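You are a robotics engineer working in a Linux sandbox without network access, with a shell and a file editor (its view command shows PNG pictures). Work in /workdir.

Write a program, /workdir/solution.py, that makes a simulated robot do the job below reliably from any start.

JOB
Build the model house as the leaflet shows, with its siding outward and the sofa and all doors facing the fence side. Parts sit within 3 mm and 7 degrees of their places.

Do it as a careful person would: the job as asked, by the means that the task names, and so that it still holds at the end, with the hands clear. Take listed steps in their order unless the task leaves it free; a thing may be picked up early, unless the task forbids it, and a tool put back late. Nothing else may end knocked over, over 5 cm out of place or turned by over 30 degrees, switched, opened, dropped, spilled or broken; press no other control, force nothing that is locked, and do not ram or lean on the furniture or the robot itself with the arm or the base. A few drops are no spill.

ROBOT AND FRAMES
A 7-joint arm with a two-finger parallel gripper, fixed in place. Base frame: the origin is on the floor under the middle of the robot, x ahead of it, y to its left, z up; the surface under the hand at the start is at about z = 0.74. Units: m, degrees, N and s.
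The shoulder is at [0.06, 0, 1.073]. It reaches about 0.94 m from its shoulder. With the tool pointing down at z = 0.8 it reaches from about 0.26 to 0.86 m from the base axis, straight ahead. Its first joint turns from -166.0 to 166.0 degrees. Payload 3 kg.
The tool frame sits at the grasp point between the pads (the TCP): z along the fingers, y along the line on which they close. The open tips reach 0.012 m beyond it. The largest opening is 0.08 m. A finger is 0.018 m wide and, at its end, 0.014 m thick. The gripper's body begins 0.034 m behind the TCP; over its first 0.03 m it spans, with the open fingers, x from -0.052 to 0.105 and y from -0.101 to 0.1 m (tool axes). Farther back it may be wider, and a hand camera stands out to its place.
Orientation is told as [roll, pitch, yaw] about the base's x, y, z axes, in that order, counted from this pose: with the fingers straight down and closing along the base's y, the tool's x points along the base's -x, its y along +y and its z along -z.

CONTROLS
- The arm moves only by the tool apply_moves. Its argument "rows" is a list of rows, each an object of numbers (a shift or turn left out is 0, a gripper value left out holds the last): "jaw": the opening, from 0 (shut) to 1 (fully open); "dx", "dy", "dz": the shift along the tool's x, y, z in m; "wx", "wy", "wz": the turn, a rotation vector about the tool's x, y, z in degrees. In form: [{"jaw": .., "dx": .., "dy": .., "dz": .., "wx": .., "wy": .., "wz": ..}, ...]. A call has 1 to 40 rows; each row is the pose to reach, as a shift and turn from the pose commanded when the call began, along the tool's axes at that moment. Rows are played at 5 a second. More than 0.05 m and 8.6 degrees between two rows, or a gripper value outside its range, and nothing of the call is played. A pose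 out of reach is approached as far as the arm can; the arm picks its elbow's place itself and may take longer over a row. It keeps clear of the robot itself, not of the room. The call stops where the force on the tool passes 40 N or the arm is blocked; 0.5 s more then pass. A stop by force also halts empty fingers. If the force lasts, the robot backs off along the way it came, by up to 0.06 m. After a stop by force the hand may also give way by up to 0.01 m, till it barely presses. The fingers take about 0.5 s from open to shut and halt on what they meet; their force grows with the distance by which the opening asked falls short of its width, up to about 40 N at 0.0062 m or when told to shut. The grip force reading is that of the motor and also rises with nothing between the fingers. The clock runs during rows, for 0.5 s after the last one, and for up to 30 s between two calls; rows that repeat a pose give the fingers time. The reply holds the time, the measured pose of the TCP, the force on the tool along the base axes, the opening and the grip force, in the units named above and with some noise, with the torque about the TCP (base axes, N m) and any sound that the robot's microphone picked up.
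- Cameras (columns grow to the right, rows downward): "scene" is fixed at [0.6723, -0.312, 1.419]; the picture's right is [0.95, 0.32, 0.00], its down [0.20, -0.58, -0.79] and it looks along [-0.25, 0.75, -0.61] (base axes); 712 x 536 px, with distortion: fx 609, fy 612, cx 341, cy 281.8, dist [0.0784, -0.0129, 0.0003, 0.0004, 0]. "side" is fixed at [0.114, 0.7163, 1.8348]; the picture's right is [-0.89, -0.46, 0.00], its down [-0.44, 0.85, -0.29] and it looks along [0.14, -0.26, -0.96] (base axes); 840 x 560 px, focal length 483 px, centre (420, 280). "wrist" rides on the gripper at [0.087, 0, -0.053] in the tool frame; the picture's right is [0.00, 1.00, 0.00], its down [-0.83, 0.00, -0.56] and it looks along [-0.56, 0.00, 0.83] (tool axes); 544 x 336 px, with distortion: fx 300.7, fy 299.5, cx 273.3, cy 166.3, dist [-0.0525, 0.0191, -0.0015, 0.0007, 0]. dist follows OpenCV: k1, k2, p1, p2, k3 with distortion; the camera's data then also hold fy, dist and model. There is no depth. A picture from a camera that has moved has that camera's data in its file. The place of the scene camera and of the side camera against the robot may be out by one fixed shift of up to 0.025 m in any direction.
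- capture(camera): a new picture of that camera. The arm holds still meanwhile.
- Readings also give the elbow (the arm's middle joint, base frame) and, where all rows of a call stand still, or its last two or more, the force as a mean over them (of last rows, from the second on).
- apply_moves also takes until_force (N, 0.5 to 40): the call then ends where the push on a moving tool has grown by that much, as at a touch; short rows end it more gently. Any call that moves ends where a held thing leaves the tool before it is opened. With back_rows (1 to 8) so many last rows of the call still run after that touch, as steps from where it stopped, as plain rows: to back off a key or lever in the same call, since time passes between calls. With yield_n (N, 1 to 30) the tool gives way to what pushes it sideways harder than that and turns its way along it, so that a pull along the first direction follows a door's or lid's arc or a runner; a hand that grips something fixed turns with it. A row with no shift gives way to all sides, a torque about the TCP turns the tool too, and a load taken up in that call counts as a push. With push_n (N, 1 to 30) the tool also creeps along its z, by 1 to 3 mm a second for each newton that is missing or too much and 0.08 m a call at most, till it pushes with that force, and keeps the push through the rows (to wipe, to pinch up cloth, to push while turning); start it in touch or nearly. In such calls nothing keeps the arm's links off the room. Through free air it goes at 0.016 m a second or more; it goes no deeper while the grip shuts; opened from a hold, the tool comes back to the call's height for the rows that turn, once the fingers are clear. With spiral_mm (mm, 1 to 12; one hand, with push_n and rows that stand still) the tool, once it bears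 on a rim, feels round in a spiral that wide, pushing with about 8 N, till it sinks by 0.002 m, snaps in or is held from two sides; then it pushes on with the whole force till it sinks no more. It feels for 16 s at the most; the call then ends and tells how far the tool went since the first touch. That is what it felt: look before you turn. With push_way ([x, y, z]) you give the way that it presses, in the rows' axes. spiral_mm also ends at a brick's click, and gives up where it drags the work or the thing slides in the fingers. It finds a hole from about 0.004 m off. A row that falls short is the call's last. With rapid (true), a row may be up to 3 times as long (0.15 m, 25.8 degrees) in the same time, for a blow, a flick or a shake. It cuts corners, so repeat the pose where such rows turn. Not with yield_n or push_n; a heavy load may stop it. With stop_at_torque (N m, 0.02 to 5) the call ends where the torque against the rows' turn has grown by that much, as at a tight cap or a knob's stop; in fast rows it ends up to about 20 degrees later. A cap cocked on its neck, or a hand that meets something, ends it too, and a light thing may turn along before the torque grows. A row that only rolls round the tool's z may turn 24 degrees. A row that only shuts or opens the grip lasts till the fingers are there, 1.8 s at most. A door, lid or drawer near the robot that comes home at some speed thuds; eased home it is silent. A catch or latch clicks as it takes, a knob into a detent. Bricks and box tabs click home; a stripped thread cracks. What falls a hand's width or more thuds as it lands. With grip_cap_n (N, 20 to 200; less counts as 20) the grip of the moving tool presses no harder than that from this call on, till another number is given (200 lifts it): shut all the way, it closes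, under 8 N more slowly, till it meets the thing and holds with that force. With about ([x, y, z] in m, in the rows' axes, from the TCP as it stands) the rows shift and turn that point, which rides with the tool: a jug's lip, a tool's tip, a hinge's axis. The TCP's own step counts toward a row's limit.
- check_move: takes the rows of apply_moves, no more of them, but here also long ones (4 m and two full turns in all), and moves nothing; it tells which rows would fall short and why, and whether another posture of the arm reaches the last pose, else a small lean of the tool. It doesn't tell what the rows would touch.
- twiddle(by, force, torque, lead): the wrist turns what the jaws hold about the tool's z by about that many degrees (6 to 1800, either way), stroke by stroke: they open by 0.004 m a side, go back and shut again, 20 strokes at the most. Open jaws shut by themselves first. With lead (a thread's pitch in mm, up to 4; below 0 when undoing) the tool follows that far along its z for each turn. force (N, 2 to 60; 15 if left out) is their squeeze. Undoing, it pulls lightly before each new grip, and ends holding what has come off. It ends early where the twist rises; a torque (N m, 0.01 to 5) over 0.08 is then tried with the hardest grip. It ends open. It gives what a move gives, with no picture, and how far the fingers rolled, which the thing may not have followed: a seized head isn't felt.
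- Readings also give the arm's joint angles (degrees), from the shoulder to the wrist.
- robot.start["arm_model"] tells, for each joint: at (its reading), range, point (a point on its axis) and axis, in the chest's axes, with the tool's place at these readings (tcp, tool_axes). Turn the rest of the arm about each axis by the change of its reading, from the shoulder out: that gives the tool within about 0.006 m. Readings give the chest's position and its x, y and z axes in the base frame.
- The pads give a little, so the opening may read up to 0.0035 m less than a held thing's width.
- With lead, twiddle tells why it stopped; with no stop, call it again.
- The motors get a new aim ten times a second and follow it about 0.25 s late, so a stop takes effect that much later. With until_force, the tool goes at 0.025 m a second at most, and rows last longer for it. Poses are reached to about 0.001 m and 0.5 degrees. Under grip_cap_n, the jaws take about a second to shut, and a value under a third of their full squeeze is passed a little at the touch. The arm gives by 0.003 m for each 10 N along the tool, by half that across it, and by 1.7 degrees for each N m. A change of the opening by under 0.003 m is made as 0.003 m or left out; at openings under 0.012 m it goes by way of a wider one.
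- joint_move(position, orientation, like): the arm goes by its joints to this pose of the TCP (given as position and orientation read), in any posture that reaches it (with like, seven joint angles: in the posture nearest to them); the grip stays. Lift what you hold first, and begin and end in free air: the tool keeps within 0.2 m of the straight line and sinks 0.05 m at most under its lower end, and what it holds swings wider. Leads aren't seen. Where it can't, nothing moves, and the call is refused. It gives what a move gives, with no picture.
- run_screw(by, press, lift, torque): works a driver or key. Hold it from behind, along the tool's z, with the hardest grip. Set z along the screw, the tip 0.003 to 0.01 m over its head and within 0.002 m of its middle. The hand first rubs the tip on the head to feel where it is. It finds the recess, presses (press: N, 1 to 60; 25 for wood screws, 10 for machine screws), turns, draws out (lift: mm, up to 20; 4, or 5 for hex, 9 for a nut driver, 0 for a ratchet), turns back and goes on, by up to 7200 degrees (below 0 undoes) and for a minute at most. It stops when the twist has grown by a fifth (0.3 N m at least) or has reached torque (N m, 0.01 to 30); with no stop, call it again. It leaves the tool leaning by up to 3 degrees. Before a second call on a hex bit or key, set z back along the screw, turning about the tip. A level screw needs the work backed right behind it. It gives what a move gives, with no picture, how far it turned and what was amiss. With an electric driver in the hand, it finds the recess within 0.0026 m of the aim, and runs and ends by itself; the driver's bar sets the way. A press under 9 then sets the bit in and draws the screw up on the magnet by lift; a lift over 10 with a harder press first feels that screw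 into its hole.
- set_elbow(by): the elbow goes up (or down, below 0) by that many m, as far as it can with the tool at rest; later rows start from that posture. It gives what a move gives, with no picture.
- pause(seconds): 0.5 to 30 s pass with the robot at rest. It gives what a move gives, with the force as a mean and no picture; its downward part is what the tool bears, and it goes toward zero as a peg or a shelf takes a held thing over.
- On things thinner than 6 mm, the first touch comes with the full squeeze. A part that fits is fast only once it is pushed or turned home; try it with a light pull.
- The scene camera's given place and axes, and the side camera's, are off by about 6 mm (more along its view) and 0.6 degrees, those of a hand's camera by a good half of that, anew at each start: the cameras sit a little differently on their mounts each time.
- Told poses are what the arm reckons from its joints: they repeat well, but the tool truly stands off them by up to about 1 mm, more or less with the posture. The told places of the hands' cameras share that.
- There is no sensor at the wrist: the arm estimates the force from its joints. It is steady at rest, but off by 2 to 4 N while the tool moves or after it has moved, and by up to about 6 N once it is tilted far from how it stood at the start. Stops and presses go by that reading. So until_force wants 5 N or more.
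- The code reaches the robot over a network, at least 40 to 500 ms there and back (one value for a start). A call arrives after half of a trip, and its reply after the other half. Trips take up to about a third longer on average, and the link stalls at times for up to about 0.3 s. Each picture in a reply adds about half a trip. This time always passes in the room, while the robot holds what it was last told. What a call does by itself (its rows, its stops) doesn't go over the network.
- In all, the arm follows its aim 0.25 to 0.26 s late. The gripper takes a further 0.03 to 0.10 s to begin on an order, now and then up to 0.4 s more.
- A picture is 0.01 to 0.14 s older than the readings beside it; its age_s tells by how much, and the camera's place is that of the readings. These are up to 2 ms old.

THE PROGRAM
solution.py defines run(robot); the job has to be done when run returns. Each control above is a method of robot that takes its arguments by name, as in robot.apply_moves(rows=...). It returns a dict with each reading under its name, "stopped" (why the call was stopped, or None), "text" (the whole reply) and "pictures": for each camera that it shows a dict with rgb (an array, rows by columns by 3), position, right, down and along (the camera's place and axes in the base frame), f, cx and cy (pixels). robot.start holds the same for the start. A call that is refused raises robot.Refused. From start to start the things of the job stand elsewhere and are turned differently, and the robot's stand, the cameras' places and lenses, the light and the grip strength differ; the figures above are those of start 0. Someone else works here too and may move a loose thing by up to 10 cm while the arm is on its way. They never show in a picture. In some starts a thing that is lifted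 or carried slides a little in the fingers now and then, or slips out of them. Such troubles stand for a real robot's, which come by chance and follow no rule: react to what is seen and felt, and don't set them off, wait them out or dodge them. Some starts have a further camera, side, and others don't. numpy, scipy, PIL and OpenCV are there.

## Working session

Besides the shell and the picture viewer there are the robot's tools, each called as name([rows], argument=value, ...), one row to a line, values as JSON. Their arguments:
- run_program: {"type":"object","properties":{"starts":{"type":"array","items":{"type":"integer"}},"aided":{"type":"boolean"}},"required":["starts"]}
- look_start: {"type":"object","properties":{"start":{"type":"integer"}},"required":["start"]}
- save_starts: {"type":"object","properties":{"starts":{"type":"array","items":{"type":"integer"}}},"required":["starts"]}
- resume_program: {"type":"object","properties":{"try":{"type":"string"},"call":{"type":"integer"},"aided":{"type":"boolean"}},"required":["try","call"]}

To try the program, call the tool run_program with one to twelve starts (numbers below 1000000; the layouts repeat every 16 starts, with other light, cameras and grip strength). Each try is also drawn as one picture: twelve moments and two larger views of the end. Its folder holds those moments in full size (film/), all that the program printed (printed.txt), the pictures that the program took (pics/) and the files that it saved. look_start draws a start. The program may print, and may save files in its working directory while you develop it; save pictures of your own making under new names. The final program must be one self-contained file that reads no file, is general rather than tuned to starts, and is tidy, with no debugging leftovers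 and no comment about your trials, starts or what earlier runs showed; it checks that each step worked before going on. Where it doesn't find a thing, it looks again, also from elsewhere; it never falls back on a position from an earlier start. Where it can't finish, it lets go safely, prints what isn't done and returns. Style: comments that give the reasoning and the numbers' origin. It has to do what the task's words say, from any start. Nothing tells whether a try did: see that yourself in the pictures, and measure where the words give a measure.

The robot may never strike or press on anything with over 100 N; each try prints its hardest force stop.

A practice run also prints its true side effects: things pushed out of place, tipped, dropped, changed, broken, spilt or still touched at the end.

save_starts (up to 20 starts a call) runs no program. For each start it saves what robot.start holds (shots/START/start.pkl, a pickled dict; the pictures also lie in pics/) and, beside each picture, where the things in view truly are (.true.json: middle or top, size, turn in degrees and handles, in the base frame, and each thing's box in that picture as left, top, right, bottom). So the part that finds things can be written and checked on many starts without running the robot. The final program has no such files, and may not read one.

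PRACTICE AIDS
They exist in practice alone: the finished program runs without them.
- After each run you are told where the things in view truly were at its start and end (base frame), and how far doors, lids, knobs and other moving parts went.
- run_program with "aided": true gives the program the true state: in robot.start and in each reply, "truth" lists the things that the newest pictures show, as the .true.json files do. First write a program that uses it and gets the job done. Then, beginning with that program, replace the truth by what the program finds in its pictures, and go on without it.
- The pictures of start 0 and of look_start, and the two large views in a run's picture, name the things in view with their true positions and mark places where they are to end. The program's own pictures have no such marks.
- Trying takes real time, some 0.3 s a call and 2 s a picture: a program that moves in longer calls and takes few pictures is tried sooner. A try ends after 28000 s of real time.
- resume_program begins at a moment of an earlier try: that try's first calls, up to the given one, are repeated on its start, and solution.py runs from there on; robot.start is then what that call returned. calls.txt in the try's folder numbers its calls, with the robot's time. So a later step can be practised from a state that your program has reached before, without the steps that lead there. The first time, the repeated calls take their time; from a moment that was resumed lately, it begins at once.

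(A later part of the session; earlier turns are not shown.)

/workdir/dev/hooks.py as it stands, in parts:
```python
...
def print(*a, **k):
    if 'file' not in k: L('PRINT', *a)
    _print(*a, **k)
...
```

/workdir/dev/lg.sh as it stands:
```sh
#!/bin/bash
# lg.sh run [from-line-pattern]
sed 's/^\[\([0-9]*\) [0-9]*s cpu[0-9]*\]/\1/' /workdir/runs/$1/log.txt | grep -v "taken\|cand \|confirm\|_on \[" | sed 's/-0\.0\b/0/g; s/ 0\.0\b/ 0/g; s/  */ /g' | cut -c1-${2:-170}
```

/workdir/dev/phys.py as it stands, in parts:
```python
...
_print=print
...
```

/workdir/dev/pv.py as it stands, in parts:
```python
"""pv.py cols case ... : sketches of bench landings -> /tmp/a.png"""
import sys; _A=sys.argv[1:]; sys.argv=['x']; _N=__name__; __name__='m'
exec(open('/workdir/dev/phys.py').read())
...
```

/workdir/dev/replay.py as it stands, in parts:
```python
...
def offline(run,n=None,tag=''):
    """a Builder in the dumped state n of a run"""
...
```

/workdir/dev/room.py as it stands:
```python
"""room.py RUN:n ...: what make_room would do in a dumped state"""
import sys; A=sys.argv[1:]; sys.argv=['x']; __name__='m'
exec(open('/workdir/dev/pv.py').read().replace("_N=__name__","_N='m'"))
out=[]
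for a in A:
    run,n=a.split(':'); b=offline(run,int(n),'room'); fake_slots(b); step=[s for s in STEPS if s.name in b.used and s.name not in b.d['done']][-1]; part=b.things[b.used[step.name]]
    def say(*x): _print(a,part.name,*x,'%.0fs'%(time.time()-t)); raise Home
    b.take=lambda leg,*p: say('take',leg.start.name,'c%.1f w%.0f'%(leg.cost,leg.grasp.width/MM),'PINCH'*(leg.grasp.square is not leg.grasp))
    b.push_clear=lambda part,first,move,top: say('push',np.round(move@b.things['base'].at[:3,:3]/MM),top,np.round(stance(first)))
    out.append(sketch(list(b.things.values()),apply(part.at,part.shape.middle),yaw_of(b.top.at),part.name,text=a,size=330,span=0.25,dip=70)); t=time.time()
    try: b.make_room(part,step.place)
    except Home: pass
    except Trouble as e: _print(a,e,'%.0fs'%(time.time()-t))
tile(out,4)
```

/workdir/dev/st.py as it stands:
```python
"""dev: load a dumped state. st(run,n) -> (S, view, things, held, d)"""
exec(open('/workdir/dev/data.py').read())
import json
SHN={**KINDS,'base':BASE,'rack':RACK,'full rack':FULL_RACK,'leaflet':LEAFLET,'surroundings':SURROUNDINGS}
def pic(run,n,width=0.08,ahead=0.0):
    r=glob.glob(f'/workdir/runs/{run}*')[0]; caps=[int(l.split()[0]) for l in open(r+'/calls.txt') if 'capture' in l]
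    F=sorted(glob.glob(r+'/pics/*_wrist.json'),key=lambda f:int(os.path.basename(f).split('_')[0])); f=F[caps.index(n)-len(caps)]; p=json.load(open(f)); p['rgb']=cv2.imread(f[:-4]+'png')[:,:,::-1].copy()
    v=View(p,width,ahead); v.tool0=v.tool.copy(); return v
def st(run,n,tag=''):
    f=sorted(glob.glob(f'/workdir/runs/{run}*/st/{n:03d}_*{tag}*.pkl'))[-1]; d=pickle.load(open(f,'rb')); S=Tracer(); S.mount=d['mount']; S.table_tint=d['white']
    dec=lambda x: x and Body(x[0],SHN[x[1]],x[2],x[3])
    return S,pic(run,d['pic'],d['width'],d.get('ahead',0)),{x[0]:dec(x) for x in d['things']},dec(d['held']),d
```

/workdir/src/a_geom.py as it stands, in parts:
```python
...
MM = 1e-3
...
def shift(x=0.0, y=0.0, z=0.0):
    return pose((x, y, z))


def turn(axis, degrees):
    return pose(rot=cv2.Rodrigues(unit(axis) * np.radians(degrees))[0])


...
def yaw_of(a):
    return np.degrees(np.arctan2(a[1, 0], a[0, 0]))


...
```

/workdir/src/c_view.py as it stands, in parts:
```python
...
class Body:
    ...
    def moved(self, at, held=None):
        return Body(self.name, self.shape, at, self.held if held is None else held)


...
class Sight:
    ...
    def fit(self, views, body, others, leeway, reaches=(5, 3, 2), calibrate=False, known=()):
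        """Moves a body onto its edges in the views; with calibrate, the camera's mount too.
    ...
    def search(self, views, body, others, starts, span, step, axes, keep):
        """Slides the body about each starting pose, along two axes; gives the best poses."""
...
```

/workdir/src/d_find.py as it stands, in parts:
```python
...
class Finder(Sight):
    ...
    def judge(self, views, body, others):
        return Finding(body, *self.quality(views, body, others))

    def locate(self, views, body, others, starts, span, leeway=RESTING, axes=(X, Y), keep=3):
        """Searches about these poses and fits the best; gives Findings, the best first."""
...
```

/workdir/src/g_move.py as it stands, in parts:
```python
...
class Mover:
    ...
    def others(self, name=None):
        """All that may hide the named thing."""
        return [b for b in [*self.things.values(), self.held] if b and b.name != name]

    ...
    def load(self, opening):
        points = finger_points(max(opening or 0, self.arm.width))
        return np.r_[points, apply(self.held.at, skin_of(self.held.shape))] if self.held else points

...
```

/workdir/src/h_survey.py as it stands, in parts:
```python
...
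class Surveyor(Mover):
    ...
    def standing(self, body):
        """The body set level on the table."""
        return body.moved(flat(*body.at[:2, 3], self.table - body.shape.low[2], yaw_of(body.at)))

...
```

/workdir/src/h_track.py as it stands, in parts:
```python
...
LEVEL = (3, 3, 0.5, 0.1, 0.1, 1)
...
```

```bash
cd /workdir && cat dev/lg2.sh; sh dev/lg2.sh 033_start231 50 80 | cut -c1-220; awk '$1>=68 && $1<=75' runs/033_start231/calls.log | cut -c1-250; echo; sh dev/lg2.sh 033_start231 285 322 | cut -c1-220; awk '$1>=308 && $1<=316' runs/033_start231/calls.log | cut -c1-250
```

```text
#!/bin/bash
# lg2.sh run from to : compact part of a log
sh /workdir/dev/lg.sh $1 400 | awk -v a=$2 -v b=$3 '$1>=a && $1<=b' | grep -v "see_stand\|push10 ok\|push5 ok" | sed -E 's/\| slid e[0-9.]+ p[0-9.]+( -?[0-9.]+){6}//; s/vs truth/vt/; s/ j \[.*//; s/ \[\] F/ F/; s/call apply_moves//; s/\[ +/[/g; s/\. / /g; s/\.\]/]/g' | cut -c1-${4:-165}
57 trace sofa e0.83 p0.65 [0.289 0.309 0.753] up [-0 0.02 1 ] vt [-0.5 -0.2 -0.3] yaw 0.4 tilt 0
57 TAKE sofa c2.1 w44 a192 at [0 0 19] lean 0 j7 -39 up [0 -0 1]
62 see_part e0.78 p0.66 0 0.3 -0.1 0 0 -0.3 vt [-0.4 -0.1 -1 ] yaw 0.2 tilt 0
69 see_held e0.65 p0.49 -0.3 0 -0.2 0 0.2 0 vt [-0.4 0.4 -0.5] yaw -0.3 tilt 0
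73  {} stopped: stopped in row 1: the force on the tool passed its limit at 40 N (the readings are from after the stop); the commanded pose is now the measured one F
77 PLACED sofa e0.75 p0.63 v2 back-0.30 -0.2 0 0 0.1 0.4 -0.1 vt [-0.6 -0.6 -0.7] yaw -0.6 tilt 0
68 apply_moves {} 10 [0.3165, 0.5743, 0.8101] [-0.2, -0.2, 46.7] [-1.1, -0.5, 1.1] 0.044 33.8 [55.7, 36.1, 10.4, 108.8, -11.0, 35.9, 26.4] None
70 apply_moves {} 5 [0.317, 0.5741, 0.7891] [-0.2, -0.1, 46.7] [-0.8, -1.5, 0.5] 0.044 34.1 [56.1, 38.7, 9.9, 108.1, -11.5, 34.1, 26.7] None
71 apply_moves {'until_force': 5} 5 [0.3173, 0.5749, 0.7808] [-0.2, -0.1, 46.7] [0.1, -1.5, 0.1] 0.044 34.1 [56.3, 39.8, 9.7, 107.6, -11.8, 33.5, 26.9] None
72 apply_moves {'until_force': 5} 11 [0.3175, 0.575, 0.7727] [-0.2, -0.2, 46.7] [-0.8, -0.8, 4.8] 0.044 34.5 [56.5, 40.8, 9.4, 107.4, -12.0, 32.6, 27.0] None
73 apply_moves {} 1 [0.3171, 0.575, 0.772] [0.0, -0.2, 46.3] [-0.9, 0.3, 0.8] 0.05 0.1 [56.4, 40.9, 9.5, 107.3, -11.8, 32.5, 27.3] stopped in row 1: the force on the tool passed its limit at 40 N (the readings are from after the stop); the commanded 
74 apply_moves {} 6 [0.3174, 0.5748, 0.8313] [0.0, -0.2, 46.3] [0.2, -1.6, 0.8] 0.05 0.1 [55.1, 33.8, 11.2, 109.2, -10.3, 37.8, 26.3] None

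286 see_held e0.78 p0.67 0.2 -0.1 0 0 0 0 vt [-0.1 -0.6 -0.3] yaw -0.4 tilt 0
289 push5 STOP at-end [-0.3 0.3 11 ] F [2.5 0 2.8]
290 see_held e0.87 p0.64 0.2 0 0 0 0 0 vt [0.2 -0.4 -0.3] yaw 0.1 tilt 0
293 push5 STOP at-end [-0.4 0 10.6] F [0 1.2 2.6]
294 see_held e0.88 p0.63 0.2 0 0 0 0 0 vt [-0.2 -1 -0.6] yaw 0.1 tilt 0
295 SPIRAL [-2.5 -1.5 -0.1] 0.3 -2.9 -0.1 0.7 0.3 0.8
296 see_held e0.86 p0.66 0.1 0 0 0 0 0 vt [0.1 -0.4 -0.8] yaw 0.1 tilt 0
299 push5 STOP at-end [-0.3 0.2 10.8] F [1 0.6 3.2]
300 see_held e0.86 p0.67 0.1 0 0 0 0 -0.1 vt [-0.7 -0.5 -0.6] yaw 0 tilt 0
301 SPIRAL [3.1 -1 -0.4] -1.8 1.8 2.0 -0.3 0.4 0
302 see_held e0.77 p0.64 0 0.3 0 0.3 0 -0.3 vt [-0.5 -0.2 -1 ] yaw 0.3 tilt 0
304 push5 STOP at-end [-0 -1 -1.5] F [1.2 0 2.3]
305 see_held e0.76 p0.67 -0.1 0.1 0 0.1 0 -0.1 vt [0 -0.4 -0.7] yaw 0.4 tilt 1
308 push5 STOP at-end [-0.1 0.2 10.2] F [0.9 0.1 3.1]
309 see_held e0.77 p0.66 -0.1 0 0 0 0 0 vt [0.4 -0.7 -0.7] yaw 0.3 tilt 1
309 PRINT door wall: it doesn't go in
309 TO None [400 -220] up [0 0 1] lean -40
312 see_held e0.77 p0.63 1.2 -0.4 5.3 -0.2 15.6 0.4 MOVED vt [-0.3 1.8 -5.5] yaw 0 tilt 12
313  {} stopped: stopped in row 4: the force on the tool passed its limit at 55 N (the readings are from after the stop); the commanded pose is now the measured one 
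315 push5 STOP at-end [-0.1 0.5 1.8] F [-1.2 -1 0.3]
320 PLACED wall 1 e0.58 p0.89 v2 back-0.75 -2.4 0 -0.2 0.6 0.3 -0.5 vt [0 -0.1 -0.8] yaw -1.2 tilt 0
320 TAKE wall 1 c0.6 w6 a256 at [0 0 53] lean -0 j7 104 up [0 0 1]
308 apply_moves {'until_force': 5} 13 [-0.0298, 0.6009, 0.8186] [0.8, -40.1, -52.3] [0.9, 0.1, 3.1] 0.006 33.8 [76.2, 62.5, 42.8, 72.4, -46.8, 101.2, -183.7] stopped in row 6: the force on the tool changed by as much as was asked; the commanded pose 
310 apply_moves {} 24 [0.391, 0.2417, 0.9078] [-6.3, -22.8, 148.4] [-1.3, -0.9, -0.8] 0.006 34.3 [-1.9, -3.5, 31.7, 149.0, 35.9, 45.6, -145.6] None
311 apply_moves {} 10 [0.5398, 0.1151, 0.8346] [0.3, -39.2, 89.8] [-0.5, 0.5, 8.9] 0.006 34.1 [-13.4, 19.9, 18.5, 135.2, 58.9, 39.3, -137.1] None
313 apply_moves {} 5 [0.545, 0.1155, 0.8366] [-1.5, -44.8, 91.5] [-1.1, -1.6, -2.2] 0.006 33.9 [-16.2, 21.3, 19.4, 133.9, 62.7, 43.7, -142.8] stopped in row 4: the force on the tool passed its limit at 55 N (the readings are from after the stop); the
314 apply_moves {'until_force': 5} 12 [0.5389, 0.1155, 0.8093] [-0.3, -56.0, 90.9] [-0.5, -0.5, 0.0] 0.006 33.9 [-21.0, 29.1, 19.7, 130.8, 66.9, 51.8, -151.5] None
315 apply_moves {'until_force': 5} 8 [0.5388, 0.1148, 0.8039] [-0.2, -55.9, 90.8] [-1.2, -1.0, 0.3] 0.006 33.8 [-20.9, 29.9, 19.6, 130.4, 66.9, 51.5, -151.9] stopped in row 8: the force on the tool changed by as much as was asked; the commanded pose 
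316 apply_moves {} 1 [0.5388, 0.1148, 0.8039] [-0.3, -55.9, 90.9] [-1.1, -1.0, 0.0] 0.012 0.0 [-20.9, 29.9, 19.6, 130.4, 66.9, 51.5, -151.9] None
```

```bash
cd /workdir && cat dev/show.py | head -30; ls runs/033_start231/pics | sed -n 1,4p; ls runs/033_start231/pics | grep -E "^(30[0-9]|31[0-9]|32[0-9])_.*png" | tr '\n' ' '; grep -E "chimney" runs/033_start231/log.txt | cut -c1-200
```

```text
"""show.py scale cols RUN:n ... : dumped states drawn over their pictures -> /tmp/a.png"""
import sys
exec(open('/workdir/dev/replay.py').read())
sc,cols=float(sys.argv[1]),int(sys.argv[2]); ims=[]
for a in sys.argv[3:]:
    r,n=a.split(':'); S,v,T,h,d=st(r,int(n))
    im=draw(S,v,[b for b in [*T.values(),h] if b and b.name not in('surroundings','leaflet')],sc); cv2.putText(im,a,(4,14),0,0.5,(0,255,255),1); ims.append(im)
tile(ims,cols)
000_scene.json
000_scene.png
000_side.json
000_side.png
303_wrist.png 309_wrist.png 311_wrist.png 314_wrist.png 316_wrist.png 324_wrist.png 328_wrist.png [28 54s cpu29] cand chimney ['e0.82 p0.85']
[28 54s cpu29]   confirm chimney True
[894 2108s cpu678] TAKE chimney c0.3 w17 a80 at [ 0.  0. 50.] lean -0 j7 -0 up [0. 0. 1.]
[900 2135s cpu679] PRINT chimney: it isn't where it was
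[909 2149s cpu692]   trace chimney e0.80 p0.72 [0.486 0.033 0.748] up [-1.   -0.02  0.08] vs truth [-0.2 -0.   0.1] yaw -13.6 tilt 88
[920 2181s cpu707]   trace chimney e0.80 p0.80 [0.486 0.033 0.748] up [-1.   -0.01  0.06] vs truth [-0.3 -0.1 -0.6] yaw -10.0 tilt 88
[920 2181s cpu708] TAKE chimney c6.8 w17 a53 at [ 8.  0. 43.] lean 36 j7 -12 up [-1.   -0.01  0.06]
[951 2264s cpu712]   PLACED chimney e0.63 p0.60 v2 back+0.01 0.4 1.2 -0.7 0.6 -0.1 0.5 vs truth [-0.5  0.6 -1.5] yaw 0.1 tilt 0
[959 2278s cpu723]   PLACED chimney e0.80 p0.56 v4 back-0.02 0.7 1.1 -1.1 0.6 -0.5 0.3 vs truth [-0.3  0.2 -1.6] yaw -0.2 tilt 0
[1027 2433s cpu783]   PLACED chimney e0.78 p0.58 v4 back-0.02 0.7 1.1 -1.0 0.9 -0.4 -0.3 vs truth [-0.2  0.4 -1.4] yaw -0.9 tilt 0
```

```bash
cd /workdir && cat dev/replay.py | head -50; python - <<'E'
import cv2,numpy as np
ims=[cv2.imread(f'/workdir/runs/033_start231/pics/{n}_wrist.png') for n in (309,311,314,316,324,328)]
for im,n in zip(ims,(309,311,314,316,324,328)): cv2.putText(im,str(n),(4,14),0,0.5,(0,255,255),1)
cv2.imwrite('/tmp/a.png',np.vstack([np.hstack(ims[:2]),np.hstack(ims[2:4]),np.hstack(ims[4:])]))
E
sed -n 305,325p runs/033_start231/calls.txt | cut -c1-120
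```

```text
"""dev: offline survey from a run's recorded pictures"""
exec(open('/workdir/dev/st.py').read())
for _m in sorted(glob.glob('/workdir/src/[g-z]_*.py')): exec(compile(open(_m).read(),_m,'exec'),globals())
def all_views(run):
    r=glob.glob(f'/workdir/runs/{run}*')[0]; return [pic(run,int(l.split()[0])) for l in open(r+'/calls.txt') if 'capture' in l]
class Fake:
    class Refused(Exception): pass
    def __init__(s,run):
        k=int(run.split('start')[1])%16; s.start=pickle.load(open(f'/workdir/shots/{k}/start.pkl','rb')); s.start.setdefault('stopped',None)
def offline(run,n=None,tag=''):
    """a Builder in the dumped state n of a run"""
    b=Builder(Fake(run))
    if n is not None:
        f=sorted(glob.glob(f'/workdir/runs/{run}*/st/{n:03d}_*{tag}*.pkl'))[0]; d=pickle.load(open(f,'rb')); dec=lambda x: x and Body(x[0],SHN[x[1]],x[2],x[3])
        b.things={x[0]:dec(x) for x in d['things']}; b.carriers=d['carriers']; b.held=dec(d['held']); b.sight.mount=d['mount']; b.sight.table_tint=d['white']
        b.table=d['table']; b.used=b.built={'base':'base','rack':'rack',**d['built']}; b.arm.aim=d['aim']; b.arm.at=d['at']; b.arm.width=d['width']; b.arm.skew=d['skew']; b.unknown=TALLEST['loose part']; b.views=[]; b.d=d
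        b.top=Body('table',TABLE_TOP,d['top'] if 'top' in d else b.things['leaflet'].at@shift(0,-0.09)); b.put(Body('surroundings',SURROUNDINGS,b.top.at))
    return b
def replay(run):
    b=Builder(Fake(run)); V=all_views(run); b.V=V
    b.look_at=lambda *a: V.pop(0) if V else None
    return b
def mosaic(b,views,frame,xr=(-0.8,0.8),yr=(-0.75,0.4),res=0.003):
    xs,ys=np.meshgrid(np.arange(*xr,res),np.arange(yr[1],yr[0],-res)); P=apply(frame,np.c_[xs.ravel(),ys.ravel(),0*xs.ravel()]); P[:,2]=b.table
    out=np.zeros((len(P),3)); best=np.full(len(P),9.)
    for v in views:
        q=apply(inv(v.tool@b.sight.mount),P); uv,ok=v.pixels(q); ok&=uv[:,1]<FINGER_ROW; dist=np.linalg.norm(q,axis=1); ok&=dist<best
        out[ok]=sample(v.rgb,uv[ok]); best[ok]=dist[ok]
    im=np.ascontiguousarray((255*(out.reshape(xs.shape+(3,))[:,:,::-1]/255)**0.75).astype(np.uint8))
    px=lambda p:(np.c_[(apply(inv(frame),p)[:,0]-xr[0])/res,(yr[1]-apply(inv(frame),p)[:,1])/res]).astype(np.int32)
    return im,px
def fake_slots(b):
    b.slots=[(Place('rack',(*s,0,y),8),l*MM) for s,l in zip(RACK_FENCE_SLOTS+RACK_WALL_SLOTS,(76,76,119,96,96,119)) for y in (0,180)]
def find_state(run,tag): return int(os.path.basename(sorted(glob.glob(f'/workdir/runs/{run}/st/*{tag}*.pkl'))[0])[:3])
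def leg_text(b,r):
    if not r: return 'NO WAY'
    c,leg,place=r; g=leg.grasp; T=[a@h.like@g.tool for a,h in ((leg.start.at,leg.take),(b.goal(place),Stand(leg.start.moved(b.goal(place)),b.room(leg.start.name)).hold(leg.index,False)))]
    return 'total %.1f leg %.1f w%.0f a%d at %s lean %.0f/%.0f -> %s %s up %s'%(c,leg.cost,g.width/MM,g.area,np.round(g.tool[:3,3]/MM),*[np.degrees(np.arccos(-t[2,2]*0.99999))*(1 if t[2,0]>0 else -1) for t in T],place.carrier,np.round(place.at[:2,3]/MM),np.round(place.rest[2,:3],1))
305 661.7 s capture
306 663.6 s apply_moves
307 665.0 s apply_moves
308 666.8 s apply_moves
309 666.9 s capture
310 674.1 s apply_moves
311 676.7 s apply_moves
312 676.7 s capture
313 678.6 s apply_moves
314 681.6 s apply_moves
315 684.0 s apply_moves
316 685.3 s apply_moves
317 687.0 s apply_moves
318 687.1 s capture
319 690.9 s apply_moves
320 690.9 s capture
321 697.0 s apply_moves
322 698.1 s apply_moves
323 698.2 s capture
324 703.2 s apply_moves
325 706.6 s apply_moves
```

```bash
cd /workdir && cat dev/st.py | head -30; python dev/show.py 1 2 033_start231:286 033_start231:296 033_start231:309 033_start231:312
```

```text
"""dev: load a dumped state. st(run,n) -> (S, view, things, held, d)"""
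exec(open('/workdir/dev/data.py').read())
import json
SHN={**KINDS,'base':BASE,'rack':RACK,'full rack':FULL_RACK,'leaflet':LEAFLET,'surroundings':SURROUNDINGS}
def pic(run,n,width=0.08,ahead=0.0):
    r=glob.glob(f'/workdir/runs/{run}*')[0]; caps=[int(l.split()[0]) for l in open(r+'/calls.txt') if 'capture' in l]
    F=sorted(glob.glob(r+'/pics/*_wrist.json'),key=lambda f:int(os.path.basename(f).split('_')[0])); f=F[caps.index(n)-len(caps)]; p=json.load(open(f)); p['rgb']=cv2.imread(f[:-4]+'png')[:,:,::-1].copy()
    v=View(p,width,ahead); v.tool0=v.tool.copy(); return v
def st(run,n,tag=''):
    f=sorted(glob.glob(f'/workdir/runs/{run}*/st/{n:03d}_*{tag}*.pkl'))[-1]; d=pickle.load(open(f,'rb')); S=Tracer(); S.mount=d['mount']; S.table_tint=d['white']
    dec=lambda x: x and Body(x[0],SHN[x[1]],x[2],x[3])
    return S,pic(run,d['pic'],d['width'],d.get('ahead',0)),{x[0]:dec(x) for x in d['things']},dec(d['held']),d
```

View /tmp/a.png

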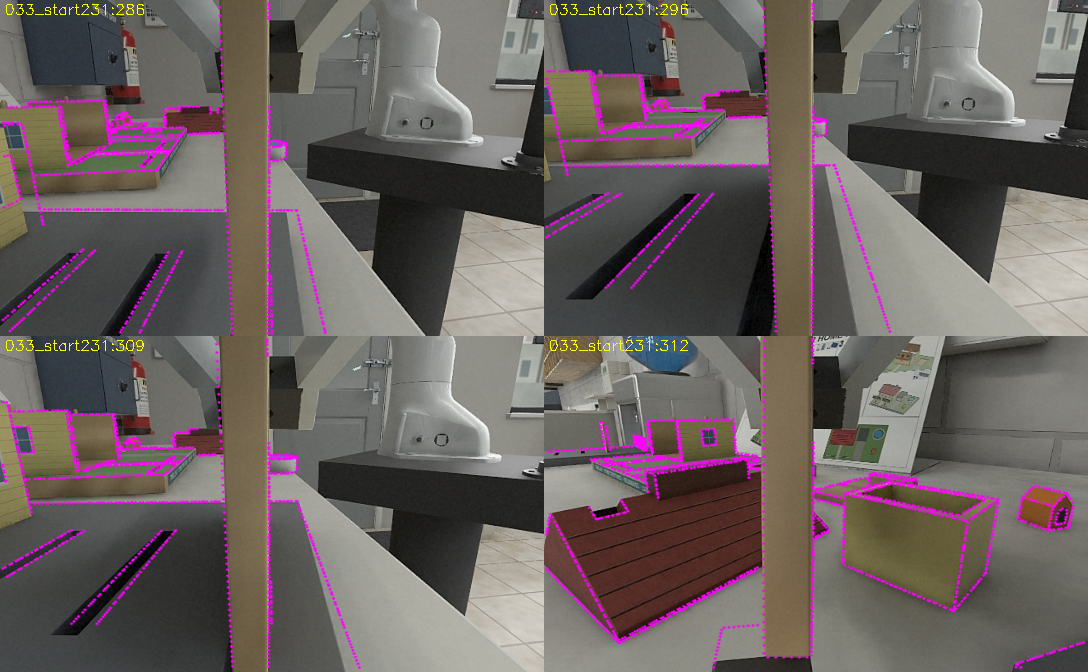

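```bash
cd /workdir && awk '{n=substr($1,2)+0} n>=150 && n<=312' runs/033_start231/log.txt | grep -E "rack|PULL|TAKE|DROP|trace|TO " | cut -c1-170; python - <<'E'
import pickle,glob,numpy as np
for f in sorted(glob.glob('/workdir/runs/033_start231/st/*.pkl'),key=lambda f:int(f.split('/')[-1].split('_')[0])):
    n=int(f.split('/')[-1].split('_')[0])
    if 90<n<420:
        d=pickle.load(open(f,'rb')); r=[x for x in d['things'] if x[0]=='rack'][0][2]
        t=[(x['name'],np.round(x['centre'],4),x.get('yaw')) for x in d['truth'] or [] if 'fence' in x['name'] or 'rack' in x['name']]
        print(f.split('/')[-1],np.round(r[:3,3]*1000,1),round(np.degrees(np.arctan2(r[1,0],r[0,0])),1),t[:1])
E
```

```text
[152 330s cpu80] TAKE wall 2 c13.7 w70 a22 at [31. 13. 27.] lean -20 j7 -136 up [0. 1. 0.]
[161 346s cpu81]   TO None [ 400. -220.] up [1. 0. 0.] lean 70
[172 366s cpu84] TAKE wall 2 c7.2 w6 a256 at [39.  0. 53.] lean 60 j7 -16 up [1. 0. 0.]
[181 384s cpu84]   TO base [-138.   35.] up [0. 0. 1.] lean -30
[200 420s cpu89] TAKE wall 3 c0.5 w6 a256 at [ 0.  0. 53.] lean -1 j7 -33 up [-0.    0.01  1.  ]
[227 470s cpu94] TAKE wall 1 c0.3 w6 a256 at [ 0.  0. 53.] lean -1 j7 -25 up [-0.    0.01  1.  ]
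[237 491s cpu95] TEST DROP wall 1 share 1.03 [0.293 0.524 0.883]
[245 505s cpu95]   see_stand rack e0.55 p0.70 1.5 -0.7 -1.4 -0.4 -0.2 1.4
[245 505s cpu104]   trace wall 1 e0.90 p0.86 [0.308 0.56  0.795] up [-0.56 -0.83 -0.01] vs truth [-0.1 -0.4  0.1] yaw 0.2 tilt 90
[254 532s cpu113]   trace wall 1 e0.90 p0.83 [0.308 0.56  0.795] up [-0.55 -0.83  0.  ] vs truth [-0.2 -0.4 -0.2] yaw 0.3 tilt 90
[254 532s cpu116] TAKE wall 1 c10.8 w70 a13 at [  0. -13.  27.] lean 16 j7 -37 up [-0.55 -0.83  0.  ]
[264 562s cpu117]   TO None [ 400. -220.] up [-1.  0.  0.] lean -40
[274 579s cpu120] TAKE wall 1 c7.0 w6 a256 at [ 0.  0. 53.] lean 50 j7 7 up [-1.  0.  0.]
[283 598s cpu120]   TO rack [  0. -68.] up [0. 0. 1.] lean -40
[286 607s cpu121]   see_stand rack e0.51 p0.87 -0.7 0.3 -1.4 -0.0 -0.1 0.2
[290 613s cpu122]   see_stand rack e0.49 p0.77 0.4 0.4 0.1 -0.0 -0.0 -0.0
[294 617s cpu122]   see_stand rack e0.49 p0.74 0.3 -0.4 -0.1 0.0 0.0 0.1
[296 635s cpu123]   see_stand rack e0.49 p0.79 -0.0 0.4 0.0 -0.0 0.0 0.0
[300 640s cpu124]   see_stand rack e0.48 p0.74 -0.2 -0.2 -0.1 -0.0 0.0 0.0
[302 658s cpu124]   see_stand rack e0.40 p0.75 5.2 2.3 -1.1 0.1 0.0 2.2
[305 662s cpu125]   see_stand rack e0.44 p0.77 -6.6 2.9 1.6 -0.1 -0.0 -0.8
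[309 667s cpu125]   see_stand rack e0.91 p0.77 0.8 1.7 -0.4 -0.1 0.0 -1.7
[309 667s cpu127]   TO None [ 400. -220.] up [0. 0. 1.] lean -40
097_held.pkl [ 18.2 639.6 758. ] -54.6 [('fence panel', array([0.103, 0.758, 0.768]), -54.0)]
105_do_left_wall.pkl [ 18.2 639.6 758. ] -54.6 [('fence panel', array([0.103, 0.758, 0.768]), -54.0)]
105_placed.pkl [ 18.2 639.6 758. ] -54.6 [('fence panel', array([0.103, 0.758, 0.768]), -54.0)]
109_part.pkl [ 18.2 639.6 758. ] -54.6 [('fence panel', array([0.103, 0.758, 0.768]), -54.0)]
123_trace.pkl [ 18.3 640.6 759.9] -54.3 [('fence panel', array([0.103, 0.758, 0.768]), -54.0)]
132_do_left_wall.pkl [ 18.3 640.6 759.9] -54.3 [('fence panel', array([0.103, 0.758, 0.768]), -54.0)]
132_trace.pkl [ 18.3 640.6 759.9] -54.3 [('fence panel', array([0.103, 0.758, 0.768]), -54.0)]
137_part.pkl [ 18.3 640.6 759.9] -54.3 [('fence panel', array([0.103, 0.758, 0.768]), -54.0)]
144_held.pkl [ 18.3 640.6 759.9] -54.3 [('fence panel', array([0.103, 0.758, 0.768]), -54.0)]
152_placed.pkl [ 18.3 640.6 759.9] -54.3 [('fence panel', array([0.103, 0.758, 0.768]), -54.0)]
156_part.pkl [ 18.3 640.6 759.9] -54.3 [('fence panel', array([0.103, 0.758, 0.768]), -54.0)]
164_held.pkl [ 18.3 640.6 759.9] -54.3 [('fence panel', array([0.103, 0.758, 0.768]), -54.0)]
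172_placed.pkl [ 18.3 640.6 759.9] -54.3 [('fence panel', array([0.103, 0.758, 0.768]), -54.0)]
176_part.pkl [ 18.3 640.6 759.9] -54.3 [('fence panel', array([0.103, 0.758, 0.768]), -54.0)]
183_held.pkl [ 18.3 640.6 759.9] -54.3 [('fence panel', array([0.103, 0.758, 0.768]), -54.0)]
191_placed.pkl [ 18.3 640.6 759.9] -54.3 [('fence panel', array([0.103, 0.758, 0.768]), -54.0)]
200_do_right_wall.pkl [ 18.3 640.6 759.9] -54.3 [('fence panel', array([0.103, 0.758, 0.768]), -54.0)]
205_part.pkl [ 18.3 640.6 759.9] -54.3 [('fence panel', array([0.103, 0.758, 0.768]), -54.0)]
212_held.pkl [ 18.3 640.6 759.9] -54.3 [('fence panel', array([0.106, 0.763, 0.768]), -53.0)]
216_held.pkl [ 18.3 640.6 759.9] -54.3 [('fence panel', array([0.106, 0.763, 0.768]), -53.0)]
221_held.pkl [ 18.3 640.6 759.9] -54.3 [('fence panel', array([0.106, 0.763, 0.768]), -53.0)]
227_do_door_wall.pkl [ 18.3 640.6 759.9] -54.3 [('fence panel', array([0.106, 0.763, 0.768]), -53.0)]
227_placed.pkl [ 18.3 640.6 759.9] -54.3 [('fence panel', array([0.106, 0.763, 0.768]), -53.0)]
231_part.pkl [ 18.3 640.6 759.9] -54.3 [('fence panel', array([0.106, 0.763, 0.768]), -53.0)]
245_trace.pkl [ 18.6 639.  758.5] -53.0 [('fence panel', array([0.106, 0.763, 0.768]), -53.0)]
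254_trace.pkl [ 18.6 639.  758.5] -53.0 [('fence panel', array([0.106, 0.763, 0.768]), -53.0)]
254_do_door_wall.pkl [ 18.6 639.  758.5] -53.0 [('fence panel', array([0.106, 0.763, 0.768]), -53.0)]
259_part.pkl [ 18.6 639.  758.5] -53.0 [('fence panel', array([0.106, 0.763, 0.768]), -53.0)]
266_held.pkl [ 18.6 639.  758.5] -53.0 [('fence panel', array([0.106, 0.763, 0.768]), -53.0)]
274_placed.pkl [ 18.6 639.  758.5] -53.0 [('fence panel', array([0.106, 0.763, 0.768]), -53.0)]
278_part.pkl [ 18.6 639.  758.5] -53.0 [('fence panel', array([0.106, 0.763, 0.768]), -53.0)]
286_held.pkl [ 18.6 639.  758.5] -53.0 [('fence panel', array([0.106, 0.763, 0.768]), -53.0)]
290_held.pkl [ 18.5 639.7 757.1] -52.8 [('fence panel', array([0.106, 0.763, 0.768]), -53.0)]
294_held.pkl [ 19.1 639.6 757.2] -52.8 [('fence panel', array([0.106, 0.763, 0.768]), -53.0)]
296_held.pkl [ 18.9 639.1 757.1] -52.7 [('fence panel', array([0.106, 0.763, 0.768]), -53.0)]
300_held.pkl [ 19.2 639.4 757.2] -52.7 [('fence panel', array([0.106, 0.763, 0.768]), -53.0)]
302_held.pkl [ 19.  639.4 757.1] -52.7 [('fence panel', array([0.106, 0.763, 0.768]), -53.0)]
305_held.pkl [ 24.  636.7 756. ] -50.4 [('fence panel', array([0.106, 0.763, 0.768]), -53.0)]
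309_held.pkl [ 22.  643.5 757.6] -51.2 [('fence panel', array([0.106, 0.763, 0.768]), -53.0)]
312_held.pkl [ 23.8 643.9 757.2] -52.9 [('fence panel', array([0.106, 0.763, 0.768]), -53.0)]
320_do_door_wall.pkl [ 23.8 643.9 757.2] -52.9 [('fence panel', array([0.106, 0.763, 0.768]), -53.0)]
320_placed.pkl [ 23.8 643.9 757.2] -52.9 [('fence panel', array([0.106, 0.763, 0.768]), -53.0)]
326_part.pkl [ 23.8 643.9 757.2] -52.9 [('fence panel', array([0.106, 0.763, 0.768]), -53.0)]
334_held.pkl [ 23.8 643.9 757.2] -52.9 [('fence panel', array([0.106, 0.763, 0.768]), -53.0)]
342_placed.pkl [ 23.8 643.9 757.2] -52.9 [('fence panel', array([0.106, 0.763, 0.768]), -53.0)]
359_trace.pkl [ 26.6 644.6 758.3] -52.8 [('fence panel', array([0.106, 0.763, 0.768]), -53.0)]
368_room.pkl [ 26.6 644.6 758.3] -52.8 [('fence panel', array([0.106, 0.763, 0.768]), -53.0)]
368_trace.pkl [ 26.6 644.6 758.3] -52.8 [('fence panel', array([0.106, 0.763, 0.768]), -53.0)]
368_do_heater.pkl [ 26.6 644.6 758.3] -52.8 [('fence panel', array([0.106, 0.763, 0.768]), -53.0)]
368_push.pkl [ 26.6 644.6 758.3] -52.8 [('fence panel', array([0.106, 0.763, 0.768]), -53.0)]
381_trace.pkl [ 26.7 645.4 758. ] -53.1 [('fence panel', array([0.106, 0.763, 0.768]), -53.0)]
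390_trace.pkl [ 26.7 645.4 758. ] -53.1 [('fence panel', array([0.106, 0.763, 0.768]), -53.0)]
395_part.pkl [ 26.7 645.4 758. ] -53.1 [('fence panel', array([0.106, 0.763, 0.768]), -53.0)]
403_held.pkl [ 26.7 645.4 758. ] -53.1 [('fence panel', array([0.106, 0.763, 0.768]), -53.0)]
411_placed.pkl [ 26.7 645.4 758. ] -53.1 [('fence panel', array([0.106, 0.763, 0.768]), -53.0)]
416_part.pkl [ 26.7 645.4 758. ] -53.1 [('fence panel', array([0.106, 0.763, 0.768]), -53.0)]
```

```bash
cd /workdir && awk '{n=substr($1,2)+0} n>=200 && n<=212' runs/033_start231/log.txt | cut -c1-170; grep -h -E "see_stand|SOUGHT" runs/02[4-9]*/log.txt runs/03*/log.txt | python -c "
import sys,re,collections,numpy as np
D=collections.defaultdict(list)
for l in sys.stdin:
    m=re.search(r'(base|rack) e([\d.]+) p([\d.]+)',l)
    D[m[1]].append((float(m[2]),float(m[3])))
for k in D:
    a=np.array(D[k]); print(k,len(a),np.histogram(a[:,0],np.arange(0,1.05,0.1))[0])
"; grep -E "see_stand|SOUGHT" runs/033*/log.txt | grep -E " e0\.[1-5]" | cut -c10-120 | head -70
```

```text
[200 420s cpu86]   see_stand base e0.94 p0.92 0.4 -0.4 0.6 0.1 -0.2 -0.0
[200 420s cpu87]   PLACED sofa e0.83 p0.60 v4 back-0.34 -0.1 -0.2 0.1 0.5 0.4 -0.1 vs truth [-1.1 -1.  -0.8] yaw -0.6 tilt 0
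[200 420s cpu88]   PLACED heater e0.80 p0.43 v4 back-0.03 -0.2 -0.6 0.7 -0.3 0.0 0.1 vs truth [-0.4 -0.4  0.3] yaw 0.0 tilt 0
[200 420s cpu89]   PLACED wall 2 e0.90 p0.64 v4 back-0.59 0.3 -0.1 0.1 0.0 -0.0 -0.0 vs truth [-0.2 -0.7 -1.1] yaw 0.4 tilt 0
[200 420s cpu89] TAKE wall 3 c0.5 w6 a256 at [ 0.  0. 53.] lean -1 j7 -33 up [-0.    0.01  1.  ]
[205 433s cpu90]   see_part e0.52 p0.79 -2.8 8.2 -0.3 -1.2 1.3 2.6 vs truth [2.4 1.2 1.4] yaw 1.7 tilt 10
[207 437s cpu90]   push10 ok at-end [-0.6 -0.5 -0.4] F [-1.3 -1.9 -0.1]
[210 441s cpu90]   taken w 6.0 off -0.0 0.0 -0.4 0.0 -0.0 0.0
[212 445s cpu91]   see_held e0.81 p0.67 1.1 -0.2 0.2 -0.2 0.5 -0.1  vs truth [0.6 1.1 1.9] yaw 0.4 tilt 2
[212 445s cpu91]   see_stand base e0.96 p0.87 -0.0 0.6 0.3 -0.1 0.0 0.0
base 1032 [  3   2   1   3   3   6  14  48 547 405]
rack 247 [41  1  1  1 13 16 36 92 32 14]
start230/log.txt:[233 527s cpu94]   see_stand rack e0.55 p0.83 -1.2 0.0 0.5 -0.1 0.1 0.9
start230/log.txt:[466 1067s cpu178]   see_stand base e0.45 p0.55 0.0 0.0 0.1 0.2 -0.1 0.4
start230/log.txt:[511 1209s cpu227]   see_stand rack e0.59 p0.70 2.5 -2.4 -1.2 -0.1 0.0 2.2
start230/log.txt:[539 1301s cpu260]   see_stand rack e0.58 p0.72 0.8 -0.3 -0.2 0.0 -0.0 0.2
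start230/log.txt:[557 1367s cpu287]   see_stand rack e0.54 p0.71 0.3 -0.4 -0.2 -0.0 0.0 0.3
start230/log.txt:[575 1434s cpu316]   see_stand rack e0.53 p0.71 -0.1 0.1 0.2 0.0 -0.0 -0.1
start230/log.txt:[593 1500s cpu343]   see_stand rack e0.56 p0.72 -0.3 -0.1 -0.1 -0.0 0.0 -0.0
start231/log.txt:[245 505s cpu95]   see_stand rack e0.55 p0.70 1.5 -0.7 -1.4 -0.4 -0.2 1.4
start231/log.txt:[286 607s cpu121]   see_stand rack e0.51 p0.87 -0.7 0.3 -1.4 -0.0 -0.1 0.2
start231/log.txt:[290 613s cpu122]   see_stand rack e0.49 p0.77 0.4 0.4 0.1 -0.0 -0.0 -0.0
start231/log.txt:[294 617s cpu122]   see_stand rack e0.49 p0.74 0.3 -0.4 -0.1 0.0 0.0 0.1
start231/log.txt:[296 635s cpu123]   see_stand rack e0.49 p0.79 -0.0 0.4 0.0 -0.0 0.0 0.0
start231/log.txt:[300 640s cpu124]   see_stand rack e0.48 p0.74 -0.2 -0.2 -0.1 -0.0 0.0 0.0
start231/log.txt:[302 658s cpu124]   see_stand rack e0.40 p0.75 5.2 2.3 -1.1 0.1 0.0 2.2
start231/log.txt:[305 662s cpu125]   see_stand rack e0.44 p0.77 -6.6 2.9 1.6 -0.1 -0.0 -0.8
start231/log.txt:[675 1618s cpu558]   see_stand rack e0.16 p0.50 0.1 2.4 -0.4 0.1 -0.1 0.2
start231/log.txt:[771 1824s cpu594]   see_stand rack e0.42 p0.50 -0.2 -3.2 0.1 0.0 -0.0 -0.3
start231/log.txt:[945 2255s cpu711]   see_stand base e0.54 p0.50 -0.0 -0.3 -0.0 0.0 -0.0 -0.1
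start232/log.txt:[759 1996s cpu431]   see_stand base e0.17 p0.50 0.4 0.0 0.3 -0.1 0.0 0.1
start233/log.txt:[112 276s cpu61]   see_stand base e0.54 p0.50 -0.4 -1.6 0.3 -0.1 0.0 -0.2
```

```bash
cd /workdir && cat > /tmp/r3.py <<'E'
import sys; sys.argv=['x']; __name__='m'
exec(open('/workdir/dev/pv.py').read().replace("_N=__name__","_N='m'"))
import time
for run,n,name in [('033_start231',k,'rack') for k in (286,290,296,302,305,309)]+[('033_start231',k,'base') for k in (97,183,212,221,334,403)]:
    S,v,T,h,d=st(run,n); b=offline(run,n); b.held=h
    old=b.standing(b.things[name]); O=b.others(name)
    for off in ([0,0,0],[6,-5,1.5],[-9,8,-2]) if name=='base' else ([0,0,0],):
        o=old.moved(shift(off[0]*MM,off[1]*MM)@old.at@turn(Z,off[2])); t=time.time()
        f=S.judge([v],S.fit([v],o,O,LEVEL)[0],O); g=S.locate([v],o,O,[o.at],10*MM,LEVEL,keep=1)[0]
        _print(n,name,off,'fit e%.2f'%f.edges,np.round((f.body.at-old.at)[:3,3]/MM,1),'locate e%.2f'%g.edges,np.round(g.body.at[:3,3]/MM,1),np.round((g.body.at-old.at)[:3,3]/MM,1),'%.1f'%yaw_of(g.body.at),'%.1fs'%(time.time()-t))
E
python /tmp/r3.py; python dev/room.py 033_start230:502; cp /tmp/a.png /tmp/b.png; cat dev/tv.py | head -20
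```

```text
286 rack [0, 0, 0] fit e0.51 [-0.1  0.7 -0.2] locate e0.92 [ 23.7 644.  757.2] [ 5.1  5.  -0.1] -52.9 0.5s
290 rack [0, 0, 0] fit e0.49 [ 0.6 -0.1 -0. ] locate e0.79 [ 24.3 644.1 757.3] [5.8 4.4 0. ] -53.4 0.5s
296 rack [0, 0, 0] fit e0.49 [ 0.3  0.2 -0.1] locate e0.77 [ 24.7 643.5 757.2] [ 5.7  4.4 -0.1] -53.4 0.5s
302 rack [0, 0, 0] fit e0.40 [ 5.  -2.7 -1.3] locate e0.80 [ 24.1 643.8 757.4] [5.1 4.4 0.1] -53.3 0.5s
305 rack [0, 0, 0] fit e0.44 [-2.   6.9  0.3] locate e0.80 [ 24.3 643.8 757.1] [ 0.4  7.2 -0.2] -53.3 0.5s
309 rack [0, 0, 0] fit e0.91 [ 1.8  0.4 -0. ] locate e0.91 [ 23.8 643.9 757.2] [ 1.8  0.3 -0. ] -53.0 0.5s
97 base [0, 0, 0] fit e0.96 [ 0.5  0.4 -0.2] locate e0.96 [354.4 479.  759.1] [ 0.5  0.4 -0.2] -43.5 0.6s
97 base [6, -5, 1.5] fit e0.55 [ 5.4 -4.2 -0.4] locate e0.96 [354.4 479.  759.1] [ 0.5  0.4 -0.2] -43.5 0.3s
97 base [-9, 8, -2] fit e0.55 [-4.4  5.1 -0.3] locate e0.96 [354.4 479.  759.1] [ 0.5  0.4 -0.2] -43.5 0.3s
183 base [0, 0, 0] fit e0.94 [ 0.5 -0.1 -0.5] locate e0.94 [354.4 478.8 758.8] [ 0.5 -0.1 -0.5] -43.5 0.5s
183 base [6, -5, 1.5] fit e0.57 [ 5.3 -4.7 -0.5] locate e0.94 [354.4 478.8 758.8] [ 0.5 -0.1 -0.5] -43.5 0.4s
183 base [-9, 8, -2] fit e0.56 [-4.6  4.4 -0.4] locate e0.95 [354.4 478.8 758.8] [ 0.5 -0.1 -0.5] -43.5 0.2s
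212 base [0, 0, 0] fit e0.96 [0.4 0.5 0.6] locate e0.96 [354.4 479.  759.9] [0.4 0.5 0.6] -43.5 0.6s
212 base [6, -5, 1.5] fit e0.48 [ 5.3 -4.1  0.7] locate e0.96 [354.4 479.  759.9] [0.4 0.5 0.6] -43.5 0.4s
212 base [-9, 8, -2] fit e0.34 [-8.2  8.5  1.5] locate e0.96 [354.4 479.  759.9] [0.4 0.5 0.6] -43.5 0.4s
221 base [0, 0, 0] fit e0.92 [-0.   0.1  0.5] locate e0.92 [354.3 479.1 759.8] [-0.   0.1  0.5] -43.5 0.6s
221 base [6, -5, 1.5] fit e0.59 [ 4.5 -4.1  0.8] locate e0.92 [354.3 479.1 759.8] [-0.   0.1  0.5] -43.5 0.4s
221 base [-9, 8, -2] fit e0.51 [-8.4  8.2  0.8] locate e0.92 [354.3 479.1 759.8] [-0.   0.1  0.5] -43.5 0.5s
334 base [0, 0, 0] fit e0.89 [-0.4  0.1 -0.4] locate e0.89 [353.7 478.8 758.9] [-0.4  0.1 -0.4] -43.6 0.4s
334 base [6, -5, 1.5] fit e0.56 [ 4.9 -4.7 -0.3] locate e0.89 [353.6 478.8 758.9] [-0.4  0.1 -0.4] -43.6 0.2s
334 base [-9, 8, -2] fit e0.62 [-11.9  11.   -0.4] locate e0.89 [353.6 478.8 758.9] [-0.4  0.1 -0.4] -43.6 0.2s
403 base [0, 0, 0] fit e0.71 [ 0.7 -0.1 -0.2] locate e0.74 [354.8 478.3 759. ] [ 0.7 -0.3 -0.3] -43.8 0.3s
403 base [6, -5, 1.5] fit e0.43 [ 6.4 -5.8  0. ] locate e0.70 [355.2 481.1 759.1] [ 1.2  2.6 -0.2] -42.8 0.1s
403 base [-9, 8, -2] fit e0.04 [-8.5  7.5  0. ] locate e0.32 [342.4 471.4 759.2] [-11.6  -7.1  -0.1] -40.8 0.2s
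033_start230:502 there is no way to take it to its place 11s
"""tv.py scale cols crop RUN:n ... : crops round the traced part in each view of a dumped trace -> /tmp/a.png"""
import sys
exec(open('/workdir/dev/replay.py').read())
def trace_views(run,n):
    b=offline(run,n,'trace'); d=b.d; r=glob.glob(f'/workdir/runs/{run}*')[0]
    off=sum(1 for _ in open(r+'/calls.txt'))-int(open(r+'/log.txt').readlines()[-1].split()[0][1:])
    V=[pic(run,k+off,o,d.get('ahead',0)) for k,o in d['views']]
    return b,V,Body(d['old'][0],SHN[d['old'][1]],d['result'])
def crop(b,v,body,half,sc,lines=False):
    u=v.pixels(apply(b.sight.in_camera(v,body),[body.shape.middle]))[0][0]
    M=np.array([[sc,0,(half-u[0])*sc],[0,sc,(half-u[1])*sc]]); im=cv2.warpAffine((255*(v.rgb[:,:,::-1]/255)**0.8).astype(np.uint8),M,(int(2*half*sc),)*2,flags=cv2.INTER_CUBIC)
    if lines:
        for p in b.sight.outline(v,body,b.others(body.name))[2]: cv2.circle(im,tuple((M@np.r_[p,1]).astype(int)),1,(0,0,255),-1)
    return im
if __name__=='__main__':
    sc,cols,half=float(sys.argv[1]),int(sys.argv[2]),int(sys.argv[3]); ims=[]
    for a in sys.argv[4:]:
        r,n=a.split(':'); b,V,body=trace_views(r,int(n))
        ims+=[crop(b,v,body,half,sc) for v in V[:4]]
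    tile(ims,cols)
```

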